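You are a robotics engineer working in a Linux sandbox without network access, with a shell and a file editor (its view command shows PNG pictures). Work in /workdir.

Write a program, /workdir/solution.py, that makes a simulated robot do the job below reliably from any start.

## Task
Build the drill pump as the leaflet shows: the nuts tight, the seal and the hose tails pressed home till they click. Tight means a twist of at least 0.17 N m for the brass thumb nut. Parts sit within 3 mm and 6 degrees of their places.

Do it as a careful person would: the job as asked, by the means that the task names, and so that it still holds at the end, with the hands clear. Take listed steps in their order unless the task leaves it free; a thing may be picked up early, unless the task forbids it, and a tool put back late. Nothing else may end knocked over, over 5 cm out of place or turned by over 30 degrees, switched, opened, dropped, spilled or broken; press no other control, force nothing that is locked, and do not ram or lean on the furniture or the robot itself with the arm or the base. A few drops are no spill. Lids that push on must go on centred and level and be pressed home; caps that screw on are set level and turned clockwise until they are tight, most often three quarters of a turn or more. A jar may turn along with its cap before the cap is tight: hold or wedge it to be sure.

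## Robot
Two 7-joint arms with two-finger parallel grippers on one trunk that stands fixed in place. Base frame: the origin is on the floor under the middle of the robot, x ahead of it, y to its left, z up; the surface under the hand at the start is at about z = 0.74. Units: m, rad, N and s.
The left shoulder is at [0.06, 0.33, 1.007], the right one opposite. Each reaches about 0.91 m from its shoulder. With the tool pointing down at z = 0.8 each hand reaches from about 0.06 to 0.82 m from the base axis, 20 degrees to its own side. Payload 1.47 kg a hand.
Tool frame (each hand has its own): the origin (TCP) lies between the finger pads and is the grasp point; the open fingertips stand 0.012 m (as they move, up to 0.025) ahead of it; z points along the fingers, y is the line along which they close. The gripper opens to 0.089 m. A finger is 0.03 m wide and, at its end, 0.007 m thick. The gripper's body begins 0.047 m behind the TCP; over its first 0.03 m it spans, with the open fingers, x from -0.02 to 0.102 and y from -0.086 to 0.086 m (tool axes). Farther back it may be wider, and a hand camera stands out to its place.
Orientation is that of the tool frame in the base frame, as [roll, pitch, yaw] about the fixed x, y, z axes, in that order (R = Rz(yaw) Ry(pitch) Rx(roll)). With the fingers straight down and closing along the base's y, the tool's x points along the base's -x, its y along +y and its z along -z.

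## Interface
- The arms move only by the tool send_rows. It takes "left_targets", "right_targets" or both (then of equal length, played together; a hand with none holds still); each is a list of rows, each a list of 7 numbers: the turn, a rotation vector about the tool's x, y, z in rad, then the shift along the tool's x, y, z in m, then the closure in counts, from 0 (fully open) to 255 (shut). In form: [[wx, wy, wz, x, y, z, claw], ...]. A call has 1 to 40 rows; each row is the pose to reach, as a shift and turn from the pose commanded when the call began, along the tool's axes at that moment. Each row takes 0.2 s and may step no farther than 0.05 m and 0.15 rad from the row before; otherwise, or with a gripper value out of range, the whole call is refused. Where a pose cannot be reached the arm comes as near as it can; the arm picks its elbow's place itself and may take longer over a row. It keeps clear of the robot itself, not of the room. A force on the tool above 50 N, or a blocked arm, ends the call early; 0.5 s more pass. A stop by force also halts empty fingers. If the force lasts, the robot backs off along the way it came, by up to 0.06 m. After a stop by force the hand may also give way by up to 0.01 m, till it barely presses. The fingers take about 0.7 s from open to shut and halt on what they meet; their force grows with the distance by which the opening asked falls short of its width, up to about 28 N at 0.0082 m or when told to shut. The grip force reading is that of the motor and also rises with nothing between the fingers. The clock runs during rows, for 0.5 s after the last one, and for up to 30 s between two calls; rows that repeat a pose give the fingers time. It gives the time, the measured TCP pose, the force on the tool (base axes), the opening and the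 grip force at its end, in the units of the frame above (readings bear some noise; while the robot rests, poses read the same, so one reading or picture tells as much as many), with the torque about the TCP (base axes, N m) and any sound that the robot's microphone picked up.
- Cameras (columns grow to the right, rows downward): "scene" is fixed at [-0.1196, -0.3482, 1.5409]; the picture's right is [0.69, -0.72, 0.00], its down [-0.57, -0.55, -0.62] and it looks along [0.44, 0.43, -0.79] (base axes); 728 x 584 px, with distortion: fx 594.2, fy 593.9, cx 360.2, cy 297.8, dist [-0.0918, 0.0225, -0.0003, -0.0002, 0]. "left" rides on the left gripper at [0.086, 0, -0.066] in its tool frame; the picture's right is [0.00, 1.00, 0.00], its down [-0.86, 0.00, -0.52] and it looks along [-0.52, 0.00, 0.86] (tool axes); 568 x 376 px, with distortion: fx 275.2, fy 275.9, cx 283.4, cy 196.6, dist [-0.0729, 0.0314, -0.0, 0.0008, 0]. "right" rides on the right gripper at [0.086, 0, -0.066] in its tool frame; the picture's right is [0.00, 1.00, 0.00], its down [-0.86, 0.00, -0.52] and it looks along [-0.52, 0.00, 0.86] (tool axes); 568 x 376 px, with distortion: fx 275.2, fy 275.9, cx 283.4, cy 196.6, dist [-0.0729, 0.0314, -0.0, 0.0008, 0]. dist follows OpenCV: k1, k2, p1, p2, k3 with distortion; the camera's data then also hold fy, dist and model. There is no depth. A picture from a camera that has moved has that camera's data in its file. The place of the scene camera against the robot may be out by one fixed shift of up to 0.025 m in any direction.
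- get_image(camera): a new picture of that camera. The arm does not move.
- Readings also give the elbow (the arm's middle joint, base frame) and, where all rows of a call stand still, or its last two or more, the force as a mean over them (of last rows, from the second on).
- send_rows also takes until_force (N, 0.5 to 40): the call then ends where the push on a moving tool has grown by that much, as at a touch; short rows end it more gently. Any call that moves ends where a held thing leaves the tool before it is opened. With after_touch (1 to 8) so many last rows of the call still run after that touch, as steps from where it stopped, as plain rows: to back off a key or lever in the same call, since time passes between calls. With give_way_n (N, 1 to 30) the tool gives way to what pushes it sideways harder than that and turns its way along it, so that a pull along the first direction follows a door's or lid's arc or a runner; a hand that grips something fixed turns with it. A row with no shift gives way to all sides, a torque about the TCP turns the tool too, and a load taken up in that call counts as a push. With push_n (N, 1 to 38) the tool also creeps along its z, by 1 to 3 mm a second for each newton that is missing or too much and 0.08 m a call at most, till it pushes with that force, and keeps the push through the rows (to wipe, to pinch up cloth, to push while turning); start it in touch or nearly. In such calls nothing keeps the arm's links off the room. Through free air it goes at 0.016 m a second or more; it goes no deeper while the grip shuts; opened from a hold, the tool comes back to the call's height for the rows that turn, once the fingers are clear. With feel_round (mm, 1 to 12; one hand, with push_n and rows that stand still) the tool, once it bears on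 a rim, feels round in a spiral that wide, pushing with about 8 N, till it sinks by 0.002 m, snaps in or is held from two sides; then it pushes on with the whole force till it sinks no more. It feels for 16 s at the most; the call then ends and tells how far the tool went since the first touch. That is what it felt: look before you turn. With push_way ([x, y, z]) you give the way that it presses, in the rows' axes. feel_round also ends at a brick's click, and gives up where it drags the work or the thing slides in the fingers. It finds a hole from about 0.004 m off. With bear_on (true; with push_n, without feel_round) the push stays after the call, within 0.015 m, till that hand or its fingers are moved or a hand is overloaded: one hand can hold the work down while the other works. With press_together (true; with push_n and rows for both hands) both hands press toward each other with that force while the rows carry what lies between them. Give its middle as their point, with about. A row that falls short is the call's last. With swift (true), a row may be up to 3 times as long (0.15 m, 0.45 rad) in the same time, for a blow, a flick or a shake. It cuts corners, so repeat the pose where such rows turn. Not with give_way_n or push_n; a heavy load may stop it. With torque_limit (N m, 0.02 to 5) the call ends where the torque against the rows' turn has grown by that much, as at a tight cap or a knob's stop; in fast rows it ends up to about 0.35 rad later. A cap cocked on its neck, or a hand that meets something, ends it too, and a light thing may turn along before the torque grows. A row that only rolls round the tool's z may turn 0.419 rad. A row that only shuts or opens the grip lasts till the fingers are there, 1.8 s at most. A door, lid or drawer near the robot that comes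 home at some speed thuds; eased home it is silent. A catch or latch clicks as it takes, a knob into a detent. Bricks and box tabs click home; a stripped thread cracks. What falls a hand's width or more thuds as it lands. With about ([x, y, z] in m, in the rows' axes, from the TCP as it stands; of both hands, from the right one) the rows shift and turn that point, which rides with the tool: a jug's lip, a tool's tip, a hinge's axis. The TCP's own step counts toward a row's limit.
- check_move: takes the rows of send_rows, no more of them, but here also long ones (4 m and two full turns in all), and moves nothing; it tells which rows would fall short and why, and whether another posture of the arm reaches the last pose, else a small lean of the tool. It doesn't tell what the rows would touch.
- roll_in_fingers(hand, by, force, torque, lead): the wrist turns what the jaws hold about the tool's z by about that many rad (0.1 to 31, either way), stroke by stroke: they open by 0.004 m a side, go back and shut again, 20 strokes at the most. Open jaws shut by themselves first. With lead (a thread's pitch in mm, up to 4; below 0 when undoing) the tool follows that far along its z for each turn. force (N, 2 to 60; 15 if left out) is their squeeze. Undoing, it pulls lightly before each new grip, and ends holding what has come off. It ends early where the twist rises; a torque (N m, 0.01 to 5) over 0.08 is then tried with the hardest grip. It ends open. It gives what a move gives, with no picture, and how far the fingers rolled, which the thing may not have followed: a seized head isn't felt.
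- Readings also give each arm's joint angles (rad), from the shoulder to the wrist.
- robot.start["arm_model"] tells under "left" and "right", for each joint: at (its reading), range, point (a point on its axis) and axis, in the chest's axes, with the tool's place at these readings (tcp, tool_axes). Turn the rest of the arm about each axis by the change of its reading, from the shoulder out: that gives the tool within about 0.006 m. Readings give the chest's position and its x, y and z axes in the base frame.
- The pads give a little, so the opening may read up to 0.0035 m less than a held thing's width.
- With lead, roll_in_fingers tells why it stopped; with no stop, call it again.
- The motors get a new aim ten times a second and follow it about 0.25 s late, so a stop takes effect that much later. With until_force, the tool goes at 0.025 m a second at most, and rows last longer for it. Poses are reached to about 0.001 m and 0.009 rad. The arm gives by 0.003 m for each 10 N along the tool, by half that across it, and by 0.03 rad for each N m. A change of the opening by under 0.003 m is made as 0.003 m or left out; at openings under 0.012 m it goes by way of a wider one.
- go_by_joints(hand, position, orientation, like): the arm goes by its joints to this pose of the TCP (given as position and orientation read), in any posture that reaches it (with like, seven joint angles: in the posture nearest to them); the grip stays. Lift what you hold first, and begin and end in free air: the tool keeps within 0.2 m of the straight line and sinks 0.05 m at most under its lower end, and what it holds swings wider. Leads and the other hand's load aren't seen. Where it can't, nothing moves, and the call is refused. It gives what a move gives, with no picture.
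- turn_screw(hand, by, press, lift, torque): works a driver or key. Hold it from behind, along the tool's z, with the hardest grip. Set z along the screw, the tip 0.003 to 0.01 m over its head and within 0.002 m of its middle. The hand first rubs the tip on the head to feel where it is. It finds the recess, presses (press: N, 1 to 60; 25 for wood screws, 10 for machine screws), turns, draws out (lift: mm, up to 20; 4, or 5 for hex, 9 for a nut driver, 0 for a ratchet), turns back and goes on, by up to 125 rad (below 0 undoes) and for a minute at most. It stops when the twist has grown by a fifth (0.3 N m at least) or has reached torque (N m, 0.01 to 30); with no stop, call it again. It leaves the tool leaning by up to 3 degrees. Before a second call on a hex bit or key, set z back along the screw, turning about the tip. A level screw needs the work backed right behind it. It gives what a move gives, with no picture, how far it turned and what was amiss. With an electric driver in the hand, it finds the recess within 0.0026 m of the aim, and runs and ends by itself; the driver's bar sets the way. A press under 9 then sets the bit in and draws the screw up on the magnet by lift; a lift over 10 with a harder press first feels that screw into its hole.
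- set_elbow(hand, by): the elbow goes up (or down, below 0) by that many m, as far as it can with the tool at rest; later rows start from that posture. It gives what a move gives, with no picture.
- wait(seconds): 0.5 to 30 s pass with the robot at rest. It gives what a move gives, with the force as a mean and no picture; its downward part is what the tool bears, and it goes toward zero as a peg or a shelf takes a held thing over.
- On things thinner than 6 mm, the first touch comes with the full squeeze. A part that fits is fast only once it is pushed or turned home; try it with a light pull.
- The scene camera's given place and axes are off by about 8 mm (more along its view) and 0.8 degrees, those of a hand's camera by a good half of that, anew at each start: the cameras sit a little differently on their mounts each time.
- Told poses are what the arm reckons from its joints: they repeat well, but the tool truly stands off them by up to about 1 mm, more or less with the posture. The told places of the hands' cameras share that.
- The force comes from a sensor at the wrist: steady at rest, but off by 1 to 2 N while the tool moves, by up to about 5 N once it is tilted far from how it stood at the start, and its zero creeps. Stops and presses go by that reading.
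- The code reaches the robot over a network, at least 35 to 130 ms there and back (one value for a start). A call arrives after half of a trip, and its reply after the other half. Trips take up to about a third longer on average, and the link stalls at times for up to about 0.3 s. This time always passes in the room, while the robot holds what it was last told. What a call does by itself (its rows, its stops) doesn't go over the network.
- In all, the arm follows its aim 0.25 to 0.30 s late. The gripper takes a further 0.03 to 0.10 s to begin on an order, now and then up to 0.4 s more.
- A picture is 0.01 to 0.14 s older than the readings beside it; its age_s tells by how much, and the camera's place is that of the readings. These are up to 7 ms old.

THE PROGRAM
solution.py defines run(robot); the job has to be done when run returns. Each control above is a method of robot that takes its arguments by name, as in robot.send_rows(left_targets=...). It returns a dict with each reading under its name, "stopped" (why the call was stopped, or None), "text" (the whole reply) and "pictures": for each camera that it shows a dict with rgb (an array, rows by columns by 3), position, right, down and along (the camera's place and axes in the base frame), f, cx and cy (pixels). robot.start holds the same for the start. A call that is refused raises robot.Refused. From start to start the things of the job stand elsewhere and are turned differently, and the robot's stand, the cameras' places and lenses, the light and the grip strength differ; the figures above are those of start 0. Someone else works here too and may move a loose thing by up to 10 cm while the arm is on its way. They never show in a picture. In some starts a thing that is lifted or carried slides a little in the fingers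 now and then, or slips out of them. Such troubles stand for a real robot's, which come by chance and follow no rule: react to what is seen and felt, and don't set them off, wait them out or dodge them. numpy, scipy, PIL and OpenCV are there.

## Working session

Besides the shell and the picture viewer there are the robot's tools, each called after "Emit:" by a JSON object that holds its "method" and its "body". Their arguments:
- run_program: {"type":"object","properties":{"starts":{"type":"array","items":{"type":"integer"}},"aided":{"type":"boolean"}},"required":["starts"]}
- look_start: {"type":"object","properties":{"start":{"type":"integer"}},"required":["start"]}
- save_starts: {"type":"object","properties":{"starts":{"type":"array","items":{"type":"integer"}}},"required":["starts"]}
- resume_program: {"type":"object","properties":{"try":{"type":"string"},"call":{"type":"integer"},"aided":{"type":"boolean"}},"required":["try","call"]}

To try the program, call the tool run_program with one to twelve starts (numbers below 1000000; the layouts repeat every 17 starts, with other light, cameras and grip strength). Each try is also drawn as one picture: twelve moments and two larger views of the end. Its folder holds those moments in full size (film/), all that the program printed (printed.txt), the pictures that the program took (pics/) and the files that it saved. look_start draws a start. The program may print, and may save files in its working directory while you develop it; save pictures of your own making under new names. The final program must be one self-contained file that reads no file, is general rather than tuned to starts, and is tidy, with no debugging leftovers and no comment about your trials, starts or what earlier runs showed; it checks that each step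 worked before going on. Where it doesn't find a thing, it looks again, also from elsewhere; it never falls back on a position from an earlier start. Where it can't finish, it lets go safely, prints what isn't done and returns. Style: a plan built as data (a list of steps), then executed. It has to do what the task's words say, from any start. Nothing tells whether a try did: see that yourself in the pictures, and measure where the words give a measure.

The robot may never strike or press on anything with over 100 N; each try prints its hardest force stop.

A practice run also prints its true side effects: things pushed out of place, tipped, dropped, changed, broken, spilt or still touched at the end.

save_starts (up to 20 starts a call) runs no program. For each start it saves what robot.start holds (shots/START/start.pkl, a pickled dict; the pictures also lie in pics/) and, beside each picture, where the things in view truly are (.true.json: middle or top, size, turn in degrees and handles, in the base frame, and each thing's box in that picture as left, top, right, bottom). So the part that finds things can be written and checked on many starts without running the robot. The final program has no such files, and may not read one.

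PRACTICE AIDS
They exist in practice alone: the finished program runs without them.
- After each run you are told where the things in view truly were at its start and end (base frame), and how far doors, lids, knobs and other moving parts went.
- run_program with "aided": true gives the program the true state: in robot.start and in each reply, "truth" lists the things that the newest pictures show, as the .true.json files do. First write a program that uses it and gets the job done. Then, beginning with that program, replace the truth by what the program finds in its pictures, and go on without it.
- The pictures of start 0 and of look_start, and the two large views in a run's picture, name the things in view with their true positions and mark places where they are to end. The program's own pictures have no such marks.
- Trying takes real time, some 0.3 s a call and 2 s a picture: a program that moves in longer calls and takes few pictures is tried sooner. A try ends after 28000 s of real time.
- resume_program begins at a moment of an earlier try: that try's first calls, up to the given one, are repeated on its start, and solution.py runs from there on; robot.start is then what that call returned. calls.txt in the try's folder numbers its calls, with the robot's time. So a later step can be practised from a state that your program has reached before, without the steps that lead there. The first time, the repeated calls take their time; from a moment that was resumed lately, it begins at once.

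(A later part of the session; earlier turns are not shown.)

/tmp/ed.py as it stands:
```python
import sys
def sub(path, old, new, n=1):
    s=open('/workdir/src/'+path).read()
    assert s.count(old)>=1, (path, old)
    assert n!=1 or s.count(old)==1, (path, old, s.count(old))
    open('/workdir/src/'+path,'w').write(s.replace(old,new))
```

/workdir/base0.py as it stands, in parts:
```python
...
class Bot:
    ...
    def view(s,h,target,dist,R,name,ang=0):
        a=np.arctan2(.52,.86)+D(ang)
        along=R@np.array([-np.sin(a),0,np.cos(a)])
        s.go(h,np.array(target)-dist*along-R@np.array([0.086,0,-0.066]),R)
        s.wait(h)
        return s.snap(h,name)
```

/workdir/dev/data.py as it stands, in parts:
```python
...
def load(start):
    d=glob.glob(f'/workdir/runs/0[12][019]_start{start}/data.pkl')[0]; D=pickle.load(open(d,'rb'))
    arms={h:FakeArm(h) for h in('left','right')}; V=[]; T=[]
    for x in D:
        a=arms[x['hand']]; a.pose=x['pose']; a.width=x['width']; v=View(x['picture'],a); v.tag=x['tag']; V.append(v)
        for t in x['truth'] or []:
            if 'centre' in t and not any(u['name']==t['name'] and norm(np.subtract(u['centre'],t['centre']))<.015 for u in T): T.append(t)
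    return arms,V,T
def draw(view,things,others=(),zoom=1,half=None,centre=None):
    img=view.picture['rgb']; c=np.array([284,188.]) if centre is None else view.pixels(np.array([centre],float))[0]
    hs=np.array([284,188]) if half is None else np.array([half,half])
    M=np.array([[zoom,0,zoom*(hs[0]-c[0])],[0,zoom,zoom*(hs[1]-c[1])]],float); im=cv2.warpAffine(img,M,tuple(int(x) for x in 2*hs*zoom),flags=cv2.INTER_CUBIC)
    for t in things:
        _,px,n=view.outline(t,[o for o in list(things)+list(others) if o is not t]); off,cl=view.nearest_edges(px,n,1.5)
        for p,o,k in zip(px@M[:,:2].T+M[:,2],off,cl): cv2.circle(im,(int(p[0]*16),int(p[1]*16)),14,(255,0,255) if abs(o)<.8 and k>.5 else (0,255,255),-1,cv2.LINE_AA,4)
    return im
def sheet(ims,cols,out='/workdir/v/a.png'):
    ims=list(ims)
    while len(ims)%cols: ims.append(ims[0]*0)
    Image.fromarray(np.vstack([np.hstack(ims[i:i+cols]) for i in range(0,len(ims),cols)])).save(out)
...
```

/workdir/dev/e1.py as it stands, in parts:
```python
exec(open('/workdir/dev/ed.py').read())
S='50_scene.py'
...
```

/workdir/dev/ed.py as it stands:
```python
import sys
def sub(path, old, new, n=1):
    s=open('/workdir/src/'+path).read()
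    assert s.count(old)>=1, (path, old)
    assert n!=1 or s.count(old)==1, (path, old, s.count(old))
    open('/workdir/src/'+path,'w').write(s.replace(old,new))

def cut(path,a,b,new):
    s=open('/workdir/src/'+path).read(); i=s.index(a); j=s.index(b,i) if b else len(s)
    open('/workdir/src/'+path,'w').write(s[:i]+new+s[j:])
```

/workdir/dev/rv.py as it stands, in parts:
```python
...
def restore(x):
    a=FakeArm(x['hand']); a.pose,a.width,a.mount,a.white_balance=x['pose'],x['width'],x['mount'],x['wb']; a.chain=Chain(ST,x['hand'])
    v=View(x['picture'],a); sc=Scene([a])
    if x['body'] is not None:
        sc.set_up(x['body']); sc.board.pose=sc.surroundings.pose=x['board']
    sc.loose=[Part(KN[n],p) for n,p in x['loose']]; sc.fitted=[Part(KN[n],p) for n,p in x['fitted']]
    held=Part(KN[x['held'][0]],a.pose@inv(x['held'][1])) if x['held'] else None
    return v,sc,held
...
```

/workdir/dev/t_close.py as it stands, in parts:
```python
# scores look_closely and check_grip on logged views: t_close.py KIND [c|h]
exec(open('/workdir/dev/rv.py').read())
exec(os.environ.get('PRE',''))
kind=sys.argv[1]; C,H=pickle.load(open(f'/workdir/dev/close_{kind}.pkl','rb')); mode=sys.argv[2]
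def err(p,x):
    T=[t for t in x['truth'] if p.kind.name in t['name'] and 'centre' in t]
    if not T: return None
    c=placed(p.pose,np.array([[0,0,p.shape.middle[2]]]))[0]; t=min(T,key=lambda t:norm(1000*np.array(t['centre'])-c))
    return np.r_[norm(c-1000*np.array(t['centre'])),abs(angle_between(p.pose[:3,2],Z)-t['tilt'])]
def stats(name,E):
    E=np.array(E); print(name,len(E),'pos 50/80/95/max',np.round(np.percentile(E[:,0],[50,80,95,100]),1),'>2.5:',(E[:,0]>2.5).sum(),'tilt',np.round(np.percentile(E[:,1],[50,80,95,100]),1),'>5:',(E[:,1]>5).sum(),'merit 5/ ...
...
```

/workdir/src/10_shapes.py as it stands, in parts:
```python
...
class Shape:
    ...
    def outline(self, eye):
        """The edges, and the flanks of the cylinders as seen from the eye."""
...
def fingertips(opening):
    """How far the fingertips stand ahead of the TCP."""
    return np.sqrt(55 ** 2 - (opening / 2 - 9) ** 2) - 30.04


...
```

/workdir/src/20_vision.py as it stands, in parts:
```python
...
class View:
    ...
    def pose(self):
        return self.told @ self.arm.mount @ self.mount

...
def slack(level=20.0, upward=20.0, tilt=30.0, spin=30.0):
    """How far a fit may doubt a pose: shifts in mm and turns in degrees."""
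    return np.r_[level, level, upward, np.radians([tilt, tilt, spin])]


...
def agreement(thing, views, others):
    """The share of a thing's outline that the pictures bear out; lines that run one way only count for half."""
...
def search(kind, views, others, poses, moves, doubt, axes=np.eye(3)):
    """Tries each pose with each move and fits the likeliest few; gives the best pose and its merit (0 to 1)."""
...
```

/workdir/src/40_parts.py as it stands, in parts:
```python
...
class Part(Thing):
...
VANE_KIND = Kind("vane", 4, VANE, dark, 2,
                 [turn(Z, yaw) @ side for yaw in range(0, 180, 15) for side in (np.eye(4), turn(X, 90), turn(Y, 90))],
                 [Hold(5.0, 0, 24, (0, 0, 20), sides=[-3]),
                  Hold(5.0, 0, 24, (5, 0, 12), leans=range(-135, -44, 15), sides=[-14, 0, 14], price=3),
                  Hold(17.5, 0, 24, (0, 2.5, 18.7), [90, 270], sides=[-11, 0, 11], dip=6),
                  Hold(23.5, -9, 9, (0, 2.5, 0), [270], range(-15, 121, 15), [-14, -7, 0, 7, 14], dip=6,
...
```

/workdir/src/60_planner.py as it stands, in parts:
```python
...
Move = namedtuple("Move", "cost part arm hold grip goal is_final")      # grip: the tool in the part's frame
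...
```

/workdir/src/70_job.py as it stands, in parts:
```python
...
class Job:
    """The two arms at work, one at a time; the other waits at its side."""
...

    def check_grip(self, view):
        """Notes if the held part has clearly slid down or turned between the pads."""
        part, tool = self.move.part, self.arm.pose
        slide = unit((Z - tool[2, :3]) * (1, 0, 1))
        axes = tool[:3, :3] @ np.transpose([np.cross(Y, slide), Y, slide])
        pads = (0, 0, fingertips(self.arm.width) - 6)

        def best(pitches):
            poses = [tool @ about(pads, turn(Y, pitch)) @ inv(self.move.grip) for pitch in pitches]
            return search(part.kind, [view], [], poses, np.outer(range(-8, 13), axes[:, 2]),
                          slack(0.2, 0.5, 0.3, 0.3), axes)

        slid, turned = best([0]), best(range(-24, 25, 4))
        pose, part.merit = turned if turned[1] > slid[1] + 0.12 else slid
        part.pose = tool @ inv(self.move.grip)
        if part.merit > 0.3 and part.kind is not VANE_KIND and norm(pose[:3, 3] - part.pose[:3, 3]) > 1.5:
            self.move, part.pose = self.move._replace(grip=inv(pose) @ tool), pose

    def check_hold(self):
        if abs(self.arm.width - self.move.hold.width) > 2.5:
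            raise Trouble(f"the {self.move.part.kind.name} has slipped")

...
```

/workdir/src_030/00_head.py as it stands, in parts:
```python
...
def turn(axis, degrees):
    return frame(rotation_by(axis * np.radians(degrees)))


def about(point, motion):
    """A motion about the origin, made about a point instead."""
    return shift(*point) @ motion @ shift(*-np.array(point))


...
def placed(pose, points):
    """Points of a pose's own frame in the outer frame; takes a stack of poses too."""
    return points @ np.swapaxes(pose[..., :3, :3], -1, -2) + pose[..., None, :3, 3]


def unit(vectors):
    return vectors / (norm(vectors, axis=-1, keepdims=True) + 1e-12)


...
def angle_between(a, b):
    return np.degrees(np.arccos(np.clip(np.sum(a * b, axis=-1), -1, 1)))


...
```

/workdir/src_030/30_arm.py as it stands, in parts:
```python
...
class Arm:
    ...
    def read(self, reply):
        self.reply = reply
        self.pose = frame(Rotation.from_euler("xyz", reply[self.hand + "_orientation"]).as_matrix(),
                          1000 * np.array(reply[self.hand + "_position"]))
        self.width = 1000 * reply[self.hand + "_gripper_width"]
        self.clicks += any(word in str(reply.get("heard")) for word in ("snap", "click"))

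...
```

```bash
cd /workdir; export OMP_NUM_THREADS=1; cat > dev/v_held.py <<'EOF'
# v_held.py KIND id...: in-hand views after check_grip
exec(open('/workdir/dev/rv.py').read())
C,H=pickle.load(open(f'/workdir/dev/close_{sys.argv[1]}.pkl','rb')); ims=[]
for a in sys.argv[2:]:
    x=next(x for x in H if x['id']==a.replace(':','_start').replace(',',' ')); v,sc,held=restore(x); job=Job.__new__(Job); job.arm=v.arm; job.scene=sc
    job.move=Move(0,held,v.arm,min(held.kind.grips,key=lambda h:abs(h.width-x['width'])),x['held'][1],None,True); job.check_grip(v)
    im=draw(v,[held],zoom=2,half=75,centre=held.middle); cv2.putText(im,a,(4,16),0,0.6,(255,255,0),2); ims.append(im)
sheet(ims,4)
EOF
python dev/v_held.py tail 027:14,100 027:4,108 027:9,54 030:40,66 030:40,68 030:40,82 030:42,78 030:42,79 031:49,65 031:49,84 031:50,91 031:54,65; (for k in nut seal rotor; do echo $k; B=8 python dev/t_close.py $k ch; done > /tmp/h0.txt 2>&1 &);  for k in vane cover gasket; do echo $k; B=8 python dev/t_close.py $k ch; done; sleep 5; cat /tmp/h0.txt
```

```text
vane
close 156 pos 50/80/95/max [ 0.9  1.6  2.7 10.1] >2.5: 11 tilt [  0.   0. 180. 180.] >5: 11 merit 5/25/50 [0.43 0.49 0.54]
029:2 25 1/180>2/180 m0.59; 029:2 29 2/0>3/0 m0.57; 029:2 43 12/180>3/180 m0.51; 029:2 55 2/0>3/0 m0.68; 029:2 66 1/180>2/180 m0.58; 029:2 82 1/180>3/0 m0.62; 029:2 83 3/0>3/0 m0.61; 029:3 55 2/0>1/180 m0.62
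held before 160 pos 50/80/95/max [1.  1.6 2.6 7.1] >2.5: 10 tilt [  0.8   1.8 177.9 179.9] >5: 13 merit 5/25/50 
held after 160 pos 50/80/95/max [1.  1.6 2.6 7.1] >2.5: 10 tilt [  0.8   1.8 177.9 179.9] >5: 13 merit 5/25/50 [0.   0.01 0.01]
027:14 24 3/1>3/1 m0.04; 028:6 128 1/6>1/6 m0.27; 029:1 40 0/179>0/179 m0.01; 029:1 54 1/11>1/11 m0.17; 029:1 56 1/180>1/180 m0.40; 029:1 59 7/0>7/0 m0.00; 029:2 67 1/178>1/178 m0.01; 029:2 81 2/179>2/179 m0.47
cover
close 34 pos 50/80/95/max [7.3 7.7 8.4 8.5] >2.5: 34 tilt [0.  0.  0.1 0.6] >5: 0 merit 5/25/50 [0.4  0.55 0.63]
027:0 29 7/0>8/0 m0.66; 027:13 40 7/0>6/0 m0.36; 027:14 51 10/0>7/0 m0.77; 027:14 62 8/0>7/0 m0.76; 027:14 73 8/0>8/0 m0.71; 027:4 29 8/0>8/0 m0.63; 027:5 29 8/0>7/0 m0.63; 027:9 29 7/0>7/0 m0.55
held before 28 pos 50/80/95/max [7.3 7.7 7.9 8.4] >2.5: 28 tilt [0.2 0.4 0.7 0.8] >5: 0 merit 5/25/50 
held after 28 pos 50/80/95/max [7.3 7.7 7.9 8.4] >2.5: 28 tilt [0.2 0.4 0.7 0.8] >5: 0 merit 5/25/50 [0.27 0.38 0.44]
027:0 30 7/0>7/0 m0.62; 027:13 41 7/0>7/0 m0.59; 027:14 74 8/0>8/0 m0.54; 027:4 30 8/0>8/0 m0.44; 027:5 30 7/0>7/0 m0.26; 027:9 30 8/0>8/0 m0.45; 030:35 31 7/0>7/0 m0.49; 030:36 127 8/0>8/0 m0.49
gasket
close 39 pos 50/80/95/max [7.1 7.5 7.7 8.3] >2.5: 39 tilt [0.  0.1 0.5 0.8] >5: 0 merit 5/25/50 [0.67 0.7  0.72]
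027:0 26 6/0>7/0 m0.68; 027:13 37 6/0>7/0 m0.72; 027:14 26 7/0>8/0 m0.72; 027:14 37 5/0>7/0 m0.75; 027:14 48 7/0>8/0 m0.72; 027:4 26 6/0>8/0 m0.69; 027:5 26 7/0>7/0 m0.70; 027:9 26 7/0>7/0 m0.71
held before 30 pos 50/80/95/max [6.9 7.6 8.  9.2] >2.5: 30 tilt [0.2 0.6 2.  6.9] >5: 1 merit 5/25/50 
held after 30 pos 50/80/95/max [7.  7.5 8.  9.2] >2.5: 30 tilt [0.2 0.6 1.8 6.9] >5: 1 merit 5/25/50 [0.4  0.55 0.61]
027:0 27 7/0>7/0 m0.62; 027:13 38 5/0>5/0 m0.63; 027:14 49 8/0>8/0 m0.62; 027:4 27 7/0>7/0 m0.55; 027:5 27 7/0>7/0 m0.61; 027:9 27 7/1>7/1 m0.67; 030:35 28 7/0>7/0 m0.61; 030:36 124 7/7>7/7 m0.56
nut
close 115 pos 50/80/95/max [0.9 1.3 1.7 5. ] >2.5: 3 tilt [0.  0.4 1.5 2.6] >5: 0 merit 5/25/50 [0.57 0.66 0.69]
027:4 48 3/74>5/1 m0.65; 030:43 42 2/2>3/1 m0.66; 030:43 44 2/0>3/0 m0.58
held before 94 pos 50/80/95/max [0.9 1.3 1.8 2.7] >2.5: 1 tilt [0.4 0.8 1.1 2.1] >5: 0 merit 5/25/50 
held after 94 pos 50/80/95/max [0.9 1.3 1.9 2.7] >2.5: 1 tilt [0.4 0.8 1.1 2.1] >5: 0 merit 5/25/50 [0.21 0.34 0.41]
027:0 47 3/1>3/1 m0.10
seal
close 34 pos 50/80/95/max [1.1 1.5 1.7 1.8] >2.5: 0 tilt [0.  0.3 1.4 2.1] >5: 0 merit 5/25/50 [0.6  0.64 0.67]

held before 35 pos 50/80/95/max [0.8 1.6 1.9 2. ] >2.5: 0 tilt [0.3 0.8 1.9 2.8] >5: 0 merit 5/25/50 
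held after 35 pos 50/80/95/max [0.8 1.6 2.  2.9] >2.5: 1 tilt [0.3 0.8 1.9 2.8] >5: 0 merit 5/25/50 [0.21 0.32 0.41]
030:41 49 1/3>3/3 m0.33
rotor
close 50 pos 50/80/95/max [1.2 1.7 2.3 5.2] >2.5: 3 tilt [0.  0.1 0.5 0.7] >5: 0 merit 5/25/50 [0.63 0.68 0.72]
029:6 11 3/0>3/0 m0.60; 030:43 11 1/0>3/0 m0.70; 030:45 11 1/0>5/0 m0.81
held before 42 pos 50/80/95/max [1.1 1.6 2.3 5. ] >2.5: 2 tilt [ 0.2  0.3  0.9 22.8] >5: 1 merit 5/25/50 
held after 42 pos 50/80/95/max [1.1 1.5 2.1 2.3] >2.5: 0 tilt [0.2 0.3 0.9 1. ] >5: 0 merit 5/25/50 [0.23 0.54 0.61]
```

View /workdir/v/a.png

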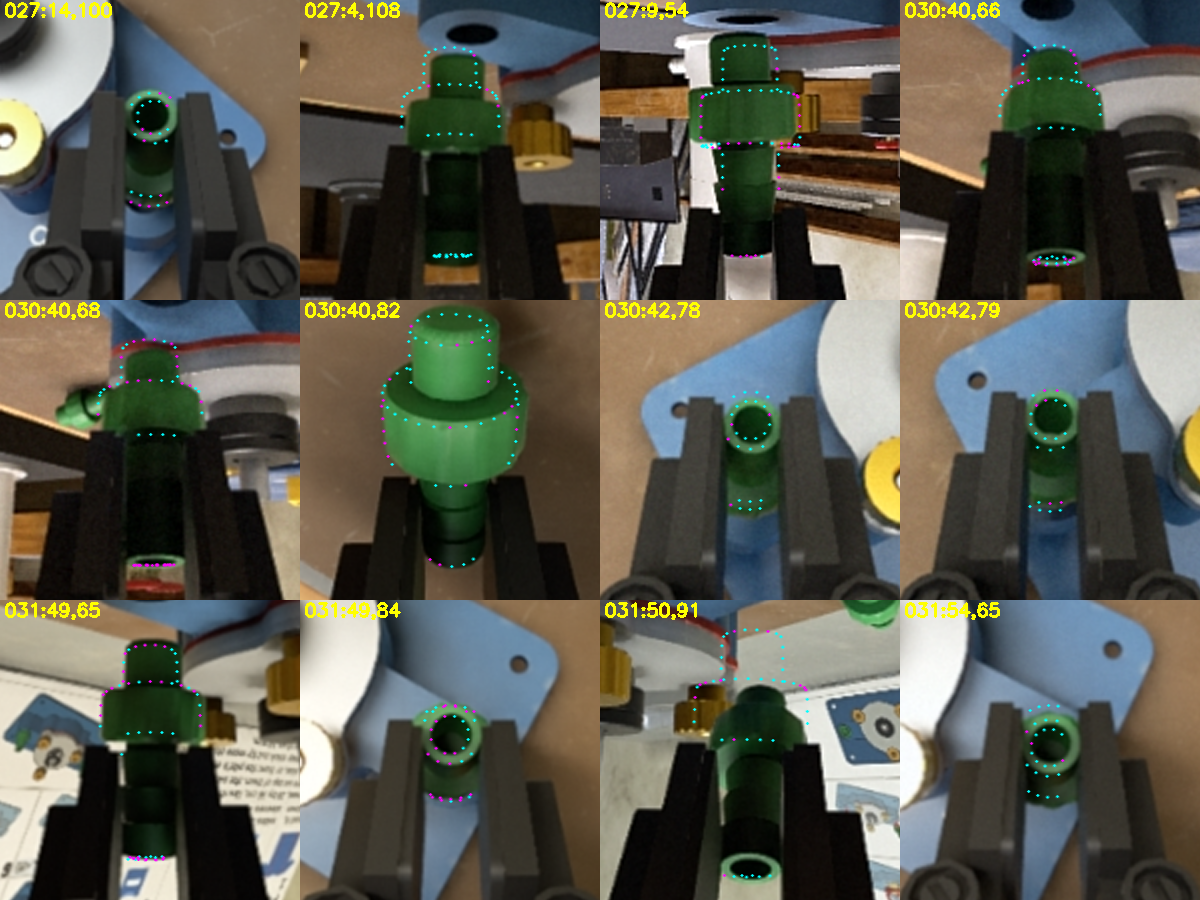

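```bash
cd /workdir; export OMP_NUM_THREADS=1; cat > dev/t_held3.py <<'EOF'
exec(open('/workdir/dev/t_close.py').read().split("if 'c' in mode")[0])
R=[]
for x in H:
    v,sc,part=restore(x); hold=min(part.kind.grips,key=lambda h:abs(h.width-x['width']))
    if abs(hold.width-x['width'])>2.5: continue
    e0=err(part,x)
    if e0 is None or e0[0]>30: continue
    tool=v.arm.pose; grip=x['held'][1]; slide=unit((Z-tool[2,:3])*(1,0,1)); axes=tool[:3,:3]@np.transpose([np.cross(Y,slide),Y,slide]); pads=(0,0,fingertips(v.arm.width)-6)
    def best(pitches,moves,doubt):
        poses=[tool@about(pads,turn(Y,p))@inv(grip) for p in pitches]
        return search(part.kind,[v],[],poses,moves,doubt,axes)
    line=np.outer(range(-8,13),axes[:,2]); plane=np.array([a*axes[:,0]+b*axes[:,2] for a in range(-6,7) for b in range(-8,13)])
    c=[(part.pose,agreement(part,[v],[])),best([0],line,slack(0.2,0.5,0.3,0.3)),best(range(-24,25,4),line,slack(0.2,0.5,0.3,0.3)),
       best([0],line*0,np.r_[1,0.5,1,np.radians([0.5,3,0.5])]),
       best(range(-36,37,4),plane,np.r_[1,0.5,1,np.radians([0.5,3,0.5])])]
    n=len(v.outline(part,[])[0])
    R.append((x['id'],n,[np.r_[err(Part(part.kind,p),x),m] for p,m in c]))
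pickle.dump(R,open(f'/tmp/held_{kind}.pkl','wb'))
for k in range(5): stats(str(k),[r[2][k] for r in R])
EOF
(python dev/t_held3.py nut h > /tmp/h0.txt 2>&1 &); python dev/t_held3.py tail h; cat /tmp/h0.txt; python - <<'EOF'
import pickle
for i,n,c in pickle.load(open('/tmp/held_tail.pkl','rb')):
    if max(c[k][0] for k in(0,4))>3 or max(c[k][1] for k in (0,4))>6: print(i.replace('_start',':'),n,' | '.join('%.0f/%.0f m%.2f'%tuple(e) for e in (c[0],c[1],c[3],c[4])))
EOF
```

```text
0 107 pos 50/80/95/max [ 1.6  3.8  8.7 17.7] >2.5: 28 tilt [ 2.7  5.9 13.7 35.8] >5: 26 merit 5/25/50 [0.07 0.15 0.27]
1 107 pos 50/80/95/max [ 1.8  4.5  9.5 17.9] >2.5: 39 tilt [ 2.7  5.9 13.7 35.7] >5: 26 merit 5/25/50 [0.16 0.25 0.37]
2 107 pos 50/80/95/max [ 1.9  4.8  7.6 15.7] >2.5: 44 tilt [ 2.   5.6 13.9 27.8] >5: 22 merit 5/25/50 [0.22 0.33 0.43]
3 107 pos 50/80/95/max [ 1.5  3.3  8.7 17.5] >2.5: 27 tilt [ 1.4  4.5 12.4 34.8] >5: 21 merit 5/25/50 [0.19 0.35 0.49]
4 107 pos 50/80/95/max [ 2.6  4.7  7.9 11.6] >2.5: 54 tilt [ 1.4  4.1 10.6 24.2] >5: 18 merit 5/25/50 [0.28 0.43 0.53]
0 94 pos 50/80/95/max [0.9 1.3 1.8 2.7] >2.5: 1 tilt [0.4 0.8 1.1 2.1] >5: 0 merit 5/25/50 [0.1  0.22 0.3 ]
1 94 pos 50/80/95/max [1.1 1.5 2.1 3.1] >2.5: 1 tilt [0.4 0.8 1.1 2.1] >5: 0 merit 5/25/50 [0.21 0.34 0.41]
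2 94 pos 50/80/95/max [1.2 1.6 2.2 5.7] >2.5: 2 tilt [ 0.7  2.9  7.  20. ] >5: 7 merit 5/25/50 [0.22 0.36 0.42]
3 94 pos 50/80/95/max [0.9 1.3 1.7 2.1] >2.5: 0 tilt [0.6 0.8 1.  2.4] >5: 0 merit 5/25/50 [0.34 0.41 0.48]
4 94 pos 50/80/95/max [ 4.1  6.9  8.2 12.5] >2.5: 62 tilt [ 1.9  4.1 17.9 36.7] >5: 13 merit 5/25/50 [0.35 0.4  0.45]
027:0 67 67 1/3 m0.33 | 1/3 m0.53 | 0/1 m0.68 | 10/5 m0.42
027:13 63 29 1/1 m0.31 | 2/1 m0.51 | 1/0 m0.61 | 8/2 m0.54
027:13 78 51 2/4 m0.39 | 2/4 m0.51 | 1/2 m0.51 | 7/4 m0.51
027:14 100 28 4/4 m0.15 | 3/4 m0.18 | 4/3 m0.45 | 10/14 m0.36
027:4 108 59 2/10 m0.07 | 3/10 m0.19 | 2/10 m0.27 | 2/2 m0.29
027:4 121 32 1/2 m0.40 | 1/2 m0.47 | 1/1 m0.49 | 4/1 m0.62
027:9 54 67 12/2 m0.14 | 11/2 m0.25 | 11/0 m0.28 | 5/11 m0.43
030:37 55 58 0/2 m0.28 | 1/2 m0.48 | 1/0 m0.69 | 5/3 m0.60
030:37 59 55 3/1 m0.07 | 4/1 m0.22 | 2/0 m0.17 | 4/0 m0.39
030:38 52 74 1/1 m0.38 | 1/1 m0.55 | 1/1 m0.62 | 2/9 m0.49
030:38 57 29 2/2 m0.18 | 0/2 m0.42 | 1/1 m0.43 | 8/0 m0.39
030:39 63 73 2/0 m0.49 | 2/0 m0.50 | 2/0 m0.66 | 3/0 m0.57
030:39 64 73 1/1 m0.44 | 1/1 m0.34 | 1/2 m0.41 | 3/1 m0.42
030:40 67 57 2/11 m0.28 | 3/11 m0.28 | 3/11 m0.30 | 1/0 m0.59
030:40 68 56 3/12 m0.38 | 3/12 m0.40 | 2/11 m0.42 | 1/1 m0.61
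030:40 69 56 3/10 m0.13 | 4/10 m0.24 | 3/11 m0.30 | 6/10 m0.36
030:40 82 67 5/0 m0.23 | 6/0 m0.27 | 4/2 m0.41 | 1/8 m0.29
030:40 84 49 2/12 m0.32 | 3/12 m0.41 | 2/8 m0.52 | 3/0 m0.66
030:41 54 30 2/2 m0.19 | 1/2 m0.43 | 3/0 m0.53 | 4/2 m0.66
030:42 78 27 6/4 m0.10 | 10/4 m0.30 | 6/4 m0.48 | 3/1 m0.52
030:42 79 23 12/3 m0.12 | 8/3 m0.29 | 12/1 m0.33 | 2/1 m0.54
030:42 80 24 8/5 m0.30 | 9/5 m0.28 | 8/4 m0.46 | 3/2 m0.55
030:42 93 57 3/1 m0.26 | 3/1 m0.50 | 2/1 m0.45 | 3/8 m0.48
030:42 95 51 1/1 m0.15 | 3/1 m0.22 | 1/2 m0.26 | 5/6 m0.56
030:42 99 53 1/1 m0.41 | 1/1 m0.42 | 2/1 m0.41 | 7/2 m0.43
030:43 56 65 1/3 m0.30 | 1/3 m0.25 | 1/2 m0.63 | 3/3 m0.52
030:43 57 67 1/1 m0.13 | 2/1 m0.17 | 2/1 m0.33 | 4/7 m0.35
030:43 73 52 1/3 m0.14 | 1/3 m0.10 | 1/2 m0.40 | 7/1 m0.25
030:43 75 49 2/12 m0.39 | 1/12 m0.47 | 2/10 m0.52 | 4/6 m0.58
030:43 76 49 2/11 m0.07 | 3/11 m0.15 | 2/11 m0.07 | 4/1 m0.19
030:45 117 33 1/4 m0.15 | 1/4 m0.35 | 1/1 m0.43 | 3/1 m0.41
030:45 119 58 2/9 m0.14 | 1/9 m0.30 | 1/3 m0.51 | 2/1 m0.62
031:47 57 51 1/0 m0.12 | 1/0 m0.12 | 1/0 m0.35 | 5/3 m0.22
031:48 74 50 1/1 m0.36 | 1/1 m0.63 | 1/0 m0.66 | 3/4 m0.63
031:48 84 56 1/0 m0.30 | 2/0 m0.44 | 1/0 m0.58 | 5/3 m0.48
031:49 62 64 5/1 m0.21 | 3/1 m0.34 | 3/1 m0.35 | 1/4 m0.44
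031:49 66 61 8/14 m0.23 | 9/14 m0.24 | 8/13 m0.22 | 3/13 m0.49
031:49 67 52 2/10 m0.28 | 2/10 m0.26 | 1/9 m0.44 | 1/0 m0.61
031:49 68 44 5/1 m0.22 | 6/1 m0.22 | 4/1 m0.34 | 3/1 m0.48
031:49 69 60 9/14 m0.15 | 10/14 m0.17 | 9/11 m0.24 | 1/1 m0.49
031:49 70 58 12/21 m0.12 | 12/21 m0.12 | 12/21 m0.12 | 12/7 m0.25
031:49 71 57 11/21 m0.07 | 10/21 m0.12 | 12/19 m0.21 | 2/2 m0.54
031:49 84 35 6/4 m0.27 | 3/4 m0.24 | 6/3 m0.28 | 4/0 m0.31
031:49 85 28 6/5 m0.25 | 4/5 m0.26 | 6/5 m0.33 | 4/1 m0.58
031:49 86 25 7/8 m0.12 | 5/7 m0.16 | 7/5 m0.24 | 5/0 m0.29
031:49 87 25 7/9 m0.13 | 5/9 m0.22 | 7/8 m0.19 | 8/3 m0.50
031:49 99 46 4/1 m0.09 | 6/1 m0.22 | 4/0 m0.18 | 1/1 m0.64
031:49 100 48 4/3 m0.08 | 5/3 m0.22 | 4/3 m0.21 | 1/1 m0.52
031:50 91 48 18/36 m0.20 | 18/36 m0.19 | 18/35 m0.20 | 9/24 m0.28
031:51 66 66 1/0 m0.13 | 1/0 m0.25 | 1/0 m0.56 | 5/0 m0.44
031:52 63 31 1/1 m0.25 | 5/1 m0.20 | 1/1 m0.36 | 6/11 m0.45
031:53 66 50 1/2 m0.12 | 1/2 m0.48 | 0/1 m0.61 | 3/5 m0.51
031:53 71 63 2/1 m0.35 | 2/1 m0.34 | 1/1 m0.35 | 11/3 m0.34
031:54 60 68 1/0 m0.22 | 1/0 m0.32 | 1/0 m0.59 | 8/0 m0.29
031:54 64 31 5/4 m0.17 | 6/4 m0.28 | 5/4 m0.33 | 6/4 m0.48
031:54 65 26 2/5 m0.08 | 5/5 m0.30 | 3/5 m0.36 | 8/1 m0.35
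031:54 66 27 2/7 m0.10 | 5/7 m0.25 | 2/5 m0.34 | 4/1 m0.58
031:54 67 31 4/0 m0.21 | 6/0 m0.17 | 3/1 m0.41 | 2/1 m0.55
031:54 80 51 1/0 m0.35 | 2/0 m0.58 | 1/1 m0.73 | 3/4 m0.53
031:55 56 60 1/14 m0.05 | 2/14 m0.23 | 2/14 m0.12 | 2/8 m0.49
031:55 57 60 2/14 m0.07 | 2/14 m0.26 | 1/13 m0.19 | 4/3 m0.48
031:55 58 59 5/11 m0.07 | 5/11 m0.48 | 7/9 m0.24 | 2/6 m0.63
031:55 59 52 5/11 m0.36 | 4/11 m0.40 | 4/8 m0.54 | 1/1 m0.64
031:55 65 32 0/2 m0.24 | 0/2 m0.27 | 0/2 m0.46 | 7/14 m0.45
031:56 72 74 2/1 m0.27 | 2/1 m0.37 | 1/0 m0.47 | 4/1 m0.44
031:57 67 55 1/2 m0.19 | 2/2 m0.30 | 1/0 m0.38 | 7/2 m0.25
031:57 73 40 1/3 m0.37 | 1/3 m0.38 | 1/3 m0.38 | 5/1 m0.43
```

```bash
cd /workdir; export OMP_NUM_THREADS=1; cat > dev/t_held3.py <<'EOF'
exec(open('/workdir/dev/t_close.py').read().split("if 'c' in mode")[0])
R=[]
for x in H:
    v,sc,part=restore(x); hold=min(part.kind.grips,key=lambda h:abs(h.width-x['width']))
    if abs(hold.width-x['width'])>2.5: continue
    e0=err(part,x)
    if e0 is None or e0[0]>30: continue
    tool=v.arm.pose; grip=x['held'][1]; axes=tool[:3,:3]; pads=(0,0,fingertips(v.arm.width)-6)
    across=unit(np.cross(axes[:,1],part.middle-v.pose[:3,3])); slide=axes@unit((Z-tool[2,:3])*(1,0,1))
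    def best(pitches,moves,d,t):
        poses=[tool@about(pads,turn(Y,p))@inv(grip) for p in pitches]
        return search(part.kind,[v],[],poses,moves,np.r_[d,0.5,d,np.radians([0.5,t,0.5])],axes)
    line=np.outer(range(-12,13),across)
    c=[(part.pose,agreement(part,[v],[])),best([0],np.zeros((1,3)),1,3),best(range(-36,37,4),line,1,3),best(range(-36,37,4),line,3,4),best([0],np.outer(range(-4,9),slide),0.7,2)]
    n=len(v.outline(part,[])[0])
    R.append((x['id'],n,[np.r_[err(Part(part.kind,p),x),m] for p,m in c]))
pickle.dump(R,open(f'/tmp/held_{kind}.pkl','wb'))
for k in range(5): stats(str(k),[r[2][k] for r in R])
for k in (2,3):
  for d,f in ((0.05,0.4),(0.1,0.4),(0.15,0.45)):
    out=[]
    for _,_,c in R:
        near=c[4] if c[4][2]>c[1][2]+0.05 else c[1]
        near=near if near[2]>0.3 else np.r_[c[0][:2],near[2]]
        out.append(c[k] if c[k][2]>max(f,near[2]+d) else near)
    stats(f'mix{k} {d} {f}',out)
EOF
( (python dev/t_held3.py nut h;python dev/t_held3.py seal h; python dev/t_held3.py rotor h) > /tmp/h0.txt 2>&1 &); python dev/t_held3.py tail h; sleep 45; cat /tmp/h0.txt | cut -c1-135
```

```text
0 107 pos 50/80/95/max [ 1.6  3.8  8.7 17.7] >2.5: 28 tilt [ 2.7  5.9 13.7 35.8] >5: 26 merit 5/25/50 [0.07 0.15 0.27]
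1 107 pos 50/80/95/max [ 1.5  3.3  8.7 17.5] >2.5: 27 tilt [ 1.4  4.5 12.4 34.8] >5: 21 merit 5/25/50 [0.19 0.35 0.49]
2 107 pos 50/80/95/max [ 1.6  3.   7.9 15.4] >2.5: 27 tilt [ 1.   3.2 10.2 28.6] >5: 10 merit 5/25/50 [0.38 0.47 0.58]
3 107 pos 50/80/95/max [ 1.4  2.6  5.8 14.1] >2.5: 22 tilt [ 0.8  1.8  7.3 14.4] >5: 10 merit 5/25/50 [0.39 0.51 0.59]
4 107 pos 50/80/95/max [ 1.7  4.1  9.4 17.6] >2.5: 38 tilt [ 1.6  5.8 13.1 35.7] >5: 25 merit 5/25/50 [0.25 0.35 0.47]
mix2 0.05 0.4 107 pos 50/80/95/max [ 1.5  2.5  6.3 17.7] >2.5: 23 tilt [ 1.1  2.2 12.5 35.8] >5: 11 merit 5/25/50 [0.35 0.47 0.56]
mix2 0.1 0.4 107 pos 50/80/95/max [ 1.5  2.7  6.3 17.7] >2.5: 23 tilt [ 1.   2.8 12.5 35.8] >5: 13 merit 5/25/50 [0.34 0.45 0.54]
mix2 0.15 0.45 107 pos 50/80/95/max [ 1.5  2.7  8.3 17.7] >2.5: 24 tilt [ 1.1  3.2 13.5 35.8] >5: 17 merit 5/25/50 [0.27 0.43 0.53]
mix3 0.05 0.4 107 pos 50/80/95/max [ 1.3  2.4  5.8 17.7] >2.5: 19 tilt [ 0.9  1.7  9.3 35.8] >5: 10 merit 5/25/50 [0.38 0.5  0.58]
mix3 0.1 0.4 107 pos 50/80/95/max [ 1.4  2.4  6.  17.7] >2.5: 21 tilt [ 0.9  2.   9.3 35.8] >5: 9 merit 5/25/50 [0.36 0.47 0.58]
mix3 0.15 0.45 107 pos 50/80/95/max [ 1.4  2.5  7.8 17.7] >2.5: 22 tilt [ 0.9  2.2 11.1 35.8] >5: 12 merit 5/25/50 [0.29 0.46 0.56]
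0 94 pos 50/80/95/max [0.9 1.3 1.8 2.7] >2.5: 1 tilt [0.4 0.8 1.1 2.1] >5: 0 merit 5/25/50 [0.1  0.22 0.3 ]
1 94 pos 50/80/95/max [0.9 1.3 1.7 2.1] >2.5: 0 tilt [0.6 0.8 1.  2.4] >5: 0 merit 5/25/50 [0.34 0.41 0.48]
2 94 pos 50/80/95/max [1.  1.4 1.8 2.1] >2.5: 0 tilt [0.7 2.  3.7 6.1] >5: 1 merit 5/25/50 [0.39 0.42 0.49]
3 94 pos 50/80/95/max [1.2 1.6 2.4 3.2] >2.5: 4 tilt [ 0.7  2.6  5.2 36.1] >5: 6 merit 5/25/50 [0.4  0.43 0.5 ]
4 94 pos 50/80/95/max [1.  1.4 1.9 3. ] >2.5: 1 tilt [0.5 0.8 1.  2.5] >5: 0 merit 5/25/50 [0.34 0.4  0.47]
mix2 0.05 0.4 94 pos 50/80/95/max [1.  1.3 1.8 2.7] >2.5: 1 tilt [0.6 0.8 2.3 4.3] >5: 0 merit 5/25/50 [0.37 0.42 0.48]
mix2 0.1 0.4 94 pos 50/80/95/max [1.  1.3 1.8 2.7] >2.5: 1 tilt [0.6 0.8 1.7 3.7] >5: 0 merit 5/25/50 [0.37 0.41 0.48]
mix2 0.15 0.45 94 pos 50/80/95/max [0.9 1.3 1.8 2.7] >2.5: 1 tilt [0.6 0.8 1.2 3.7] >5: 0 merit 5/25/50 [0.34 0.41 0.48]
mix3 0.05 0.4 94 pos 50/80/95/max [1.  1.5 2.  3.2] >2.5: 3 tilt [ 0.6  0.9  4.1 36.1] >5: 4 merit 5/25/50 [0.38 0.42 0.49]
mix3 0.1 0.4 94 pos 50/80/95/max [1.  1.3 1.8 3.2] >2.5: 2 tilt [0.6 0.8 1.2 3.8] >5: 0 merit 5/25/50 [0.34 0.41 0.48]
mix3 0.15 0.45 94 pos 50/80/95/max [1.  1.3 1.8 2.7] >2.5: 1 tilt [0.6 0.8 1.2 3.8] >5: 0 merit 5/25/50 [0.34 0.41 0.48]
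0 35 pos 50/80/95/max [0.8 1.6 1.9 2. ] >2.5: 0 tilt [0.3 0.8 1.9 2.8] >5: 0 merit 5/25/50 [0.12 0.19 0.28]
1 35 pos 50/80/95/max [0.8 1.  1.5 1.7] >2.5: 0 tilt [1.  1.3 2.1 2.6] >5: 0 merit 5/25/50 [0.32 0.45 0.51]
2 35 pos 50/80/95/max [0.8 1.2 1.7 1.8] >2.5: 0 tilt [1.1 1.7 2.8 5.9] >5: 1 merit 5/25/50 [0.34 0.48 0.53]
3 35 pos 50/80/95/max [1.1 1.5 2.  2. ] >2.5: 0 tilt [1.1 2.  4.2 5.4] >5: 2 merit 5/25/50 [0.37 0.48 0.55]
4 35 pos 50/80/95/max [0.9 1.6 2.1 2.9] >2.5: 2 tilt [0.9 1.3 2.1 2.7] >5: 0 merit 5/25/50 [0.29 0.43 0.48]
mix2 0.05 0.4 35 pos 50/80/95/max [0.8 1.1 1.8 1.9] >2.5: 0 tilt [1.  1.4 3.  5.9] >5: 1 merit 5/25/50 [0.33 0.45 0.53]
mix2 0.1 0.4 35 pos 50/80/95/max [0.8 1.1 1.8 1.9] >2.5: 0 tilt [1.  1.3 2.  2.6] >5: 0 merit 5/25/50 [0.32 0.45 0.51]
mix2 0.15 0.45 35 pos 50/80/95/max [0.8 1.1 1.8 1.9] >2.5: 0 tilt [1.  1.3 2.  2.6] >5: 0 merit 5/25/50 [0.32 0.45 0.51]
mix3 0.05 0.4 35 pos 50/80/95/max [0.9 1.7 2.  2. ] >2.5: 0 tilt [1.  1.9 2.7 5.4] >5: 1 merit 5/25/50 [0.33 0.47 0.54]
mix3 0.1 0.4 35 pos 50/80/95/max [0.9 1.2 1.9 2. ] >2.5: 0 tilt [1.  1.4 2.4 5.4] >5: 1 merit 5/25/50 [0.33 0.45 0.52]
mix3 0.15 0.45 35 pos 50/80/95/max [0.8 1.1 1.8 1.9] >2.5: 0 tilt [1.  1.3 2.  2.6] >5: 0 merit 5/25/50 [0.32 0.45 0.51]
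0 42 pos 50/80/95/max [1.1 1.6 2.3 5. ] >2.5: 2 tilt [ 0.2  0.3  0.9 22.8] >5: 1 merit 5/25/50 [0.2  0.35 0.43]
1 42 pos 50/80/95/max [1.1 1.6 2.5 5.4] >2.5: 3 tilt [ 0.6  1.   1.5 22.8] >5: 1 merit 5/25/50 [0.36 0.62 0.66]
2 42 pos 50/80/95/max [1.1 1.6 2.5 6. ] >2.5: 3 tilt [ 0.8  1.2  1.8 28.3] >5: 1 merit 5/25/50 [0.54 0.64 0.68]
3 42 pos 50/80/95/max [1.2 1.8 2.4 2.7] >2.5: 1 tilt [0.8 1.1 1.7 1.9] >5: 0 merit 5/25/50 [0.59 0.64 0.69]
4 42 pos 50/80/95/max [1.  1.5 2.1 6.1] >2.5: 1 tilt [ 0.7  1.   1.7 22.5] >5: 1 merit 5/25/50 [0.35 0.61 0.66]
mix2 0.05 0.4 42 pos 50/80/95/max [1.1 1.6 2.  2.5] >2.5: 1 tilt [0.6 1.  1.3 1.8] >5: 0 merit 5/25/50 [0.58 0.63 0.66]
mix2 0.1 0.4 42 pos 50/80/95/max [1.1 1.5 2.  2.5] >2.5: 1 tilt [0.6 1.  1.3 1.8] >5: 0 merit 5/25/50 [0.57 0.62 0.66]
mix2 0.15 0.45 42 pos 50/80/95/max [1.1 1.5 2.  2.5] >2.5: 1 tilt [0.6 1.  1.3 1.8] >5: 0 merit 5/25/50 [0.57 0.62 0.66]
mix3 0.05 0.4 42 pos 50/80/95/max [1.1 1.6 2.  2.5] >2.5: 1 tilt [0.6 1.  1.3 1.8] >5: 0 merit 5/25/50 [0.58 0.64 0.66]
mix3 0.1 0.4 42 pos 50/80/95/max [1.1 1.5 2.  2.5] >2.5: 1 tilt [0.6 1.  1.3 1.8] >5: 0 merit 5/25/50 [0.57 0.63 0.66]
mix3 0.15 0.45 42 pos 50/80/95/max [1.1 1.5 2.  2.5] >2.5: 1 tilt [0.6 1.  1.3 1.8] >5: 0 merit 5/25/50 [0.57 0.62 0.66]
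```

```bash
cd /workdir; export OMP_NUM_THREADS=1; python - <<'EOF'
exec(open('/workdir/dev/ed.py').read())
cut('70_job.py', "    def check_grip(self, view):", "    def check_hold(self):", '''    def check_grip(self, view):
        """Notes if the held part has clearly slid or turned between the pads."""
        part, tool = self.move.part, self.arm.pose
        part.pose = tool @ inv(self.move.grip)
        pads = (0, 0, fingertips(self.arm.width) - 6)
        across = unit(np.cross(tool[:3, 1], part.middle - view.pose[:3, 3]))

        def best(pitches, slides, doubt):
            poses = [tool @ about(pads, turn(Y, pitch)) @ inv(self.move.grip) for pitch in pitches]
            return search(part.kind, [view], [], poses, np.outer(slides, across),
                          np.r_[doubt, 0.5, doubt, np.radians([0.5, 3.5, 0.5])], tool[:3, :3])

        near, far = best([0], [0], 1), best(range(-36, 37, 4), range(-12, 13), 3)
        pose, part.merit = far if far[1] > max(0.4, near[1] + 0.1) else near
        change = norm(placed(pose, part.shape.core) - placed(part.pose, part.shape.core), axis=1).max()
        if part.merit > 0.3 and part.kind is not VANE_KIND and change > 1.7:
            self.move, part.pose = self.move._replace(grip=inv(pose) @ tool), pose

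''')
s=open('/workdir/dev/t_close.py').read()
s=s.replace("    return np.r_[norm(c-1000*np.array(t['centre'])),abs(angle_between(p.pose[:3,2],Z)-t['tilt'])]","    d=c-1000*np.array(t['centre']); a=abs(angle_between(p.pose[:3,2],Z)-t['tilt'])\n    return np.r_[abs(d[2]) if kind in('cover','gasket') else norm(d),min(a,180-a) if kind=='vane' else a]")
open('/workdir/dev/t_close.py','w').write(s)
EOF
(for k in nut seal rotor; do echo $k; B=8 python dev/t_close.py $k h; done > /tmp/h0.txt 2>&1 &);  for k in tail cover gasket; do echo $k; B=20 python dev/t_close.py $k h; done; sleep 5; cat /tmp/h0.txt
```

```text
tail
held before 107 pos 50/80/95/max [ 1.6  3.8  8.7 17.7] >2.5: 28 tilt [ 2.7  5.9 13.7 35.8] >5: 26 merit 5/25/50 
held after 107 pos 50/80/95/max [ 1.4  2.2  6.  17.7] >2.5: 15 tilt [ 1.   3.5 10.3 35.8] >5: 13 merit 5/25/50 [0.33 0.49 0.58]
027:14 100 4/4>4/4 m0.45; 027:4 108 2/10>2/9 m0.32; 027:4 121 1/2>3/1 m0.60; 030:38 57 2/2>3/1 m0.53; 030:40 84 2/12>2/8 m0.57; 030:42 78 6/4>6/4 m0.48; 030:42 79 12/3>14/8 m0.53; 030:42 80 8/5>8/5 m0.46; 030:43 76 2/11>2/11 m0.08; 031:49 65 2/6>2/6 m0.54; 031:49 66 8/14>1/13 m0.45; 031:49 70 12/21>12/21 m0.12; 031:49 71 11/21>5/8 m0.43; 031:49 84 6/4>6/1 m0.58; 031:49 85 6/5>6/0 m0.62; 031:49 86 7/8>6/1 m0.55; 031:49 87 7/9>5/0 m0.62; 031:50 91 18/36>18/36 m0.22; 031:54 64 5/4>5/0 m0.61; 031:55 56 1/14>2/8 m0.50
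cover
held before 28 pos 50/80/95/max [0.4 0.8 1.1 1.2] >2.5: 0 tilt [0.2 0.4 0.7 0.8] >5: 0 merit 5/25/50 
held after 28 pos 50/80/95/max [0.4 0.7 1.  1.1] >2.5: 0 tilt [0.2 0.5 0.8 1. ] >5: 0 merit 5/25/50 [0.36 0.41 0.46]

gasket
held before 30 pos 50/80/95/max [0.4 0.9 1.2 1.4] >2.5: 0 tilt [0.2 0.6 2.  6.9] >5: 1 merit 5/25/50 
held after 30 pos 50/80/95/max [0.6 0.9 1.4 1.5] >2.5: 0 tilt [0.2 0.5 0.7 1.8] >5: 0 merit 5/25/50 [0.6  0.67 0.68]

nut
held before 94 pos 50/80/95/max [0.9 1.3 1.8 2.7] >2.5: 1 tilt [0.4 0.8 1.1 2.1] >5: 0 merit 5/25/50 
held after 94 pos 50/80/95/max [0.9 1.4 1.9 3.2] >2.5: 2 tilt [0.4 0.8 1.3 3.6] >5: 0 merit 5/25/50 [0.37 0.42 0.48]
027:0 38 1/2>3/4 m0.53; 027:0 47 3/1>3/1 m0.22
seal
held before 35 pos 50/80/95/max [0.8 1.6 1.9 2. ] >2.5: 0 tilt [0.3 0.8 1.9 2.8] >5: 0 merit 5/25/50 
held after 35 pos 50/80/95/max [0.8 1.6 1.9 2. ] >2.5: 0 tilt [0.3 0.8 2.7 5.5] >5: 1 merit 5/25/50 [0.33 0.44 0.51]
030:46 56 0/0>2/6 m0.45
rotor
held before 42 pos 50/80/95/max [1.1 1.6 2.3 5. ] >2.5: 2 tilt [ 0.2  0.3  0.9 22.8] >5: 1 merit 5/25/50 
held after 42 pos 50/80/95/max [1.  1.4 2.1 3.1] >2.5: 1 tilt [0.2 0.4 0.9 1. ] >5: 0 merit 5/25/50 [0.53 0.63 0.66]
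027:14 12 4/0>3/1 m0.53
```

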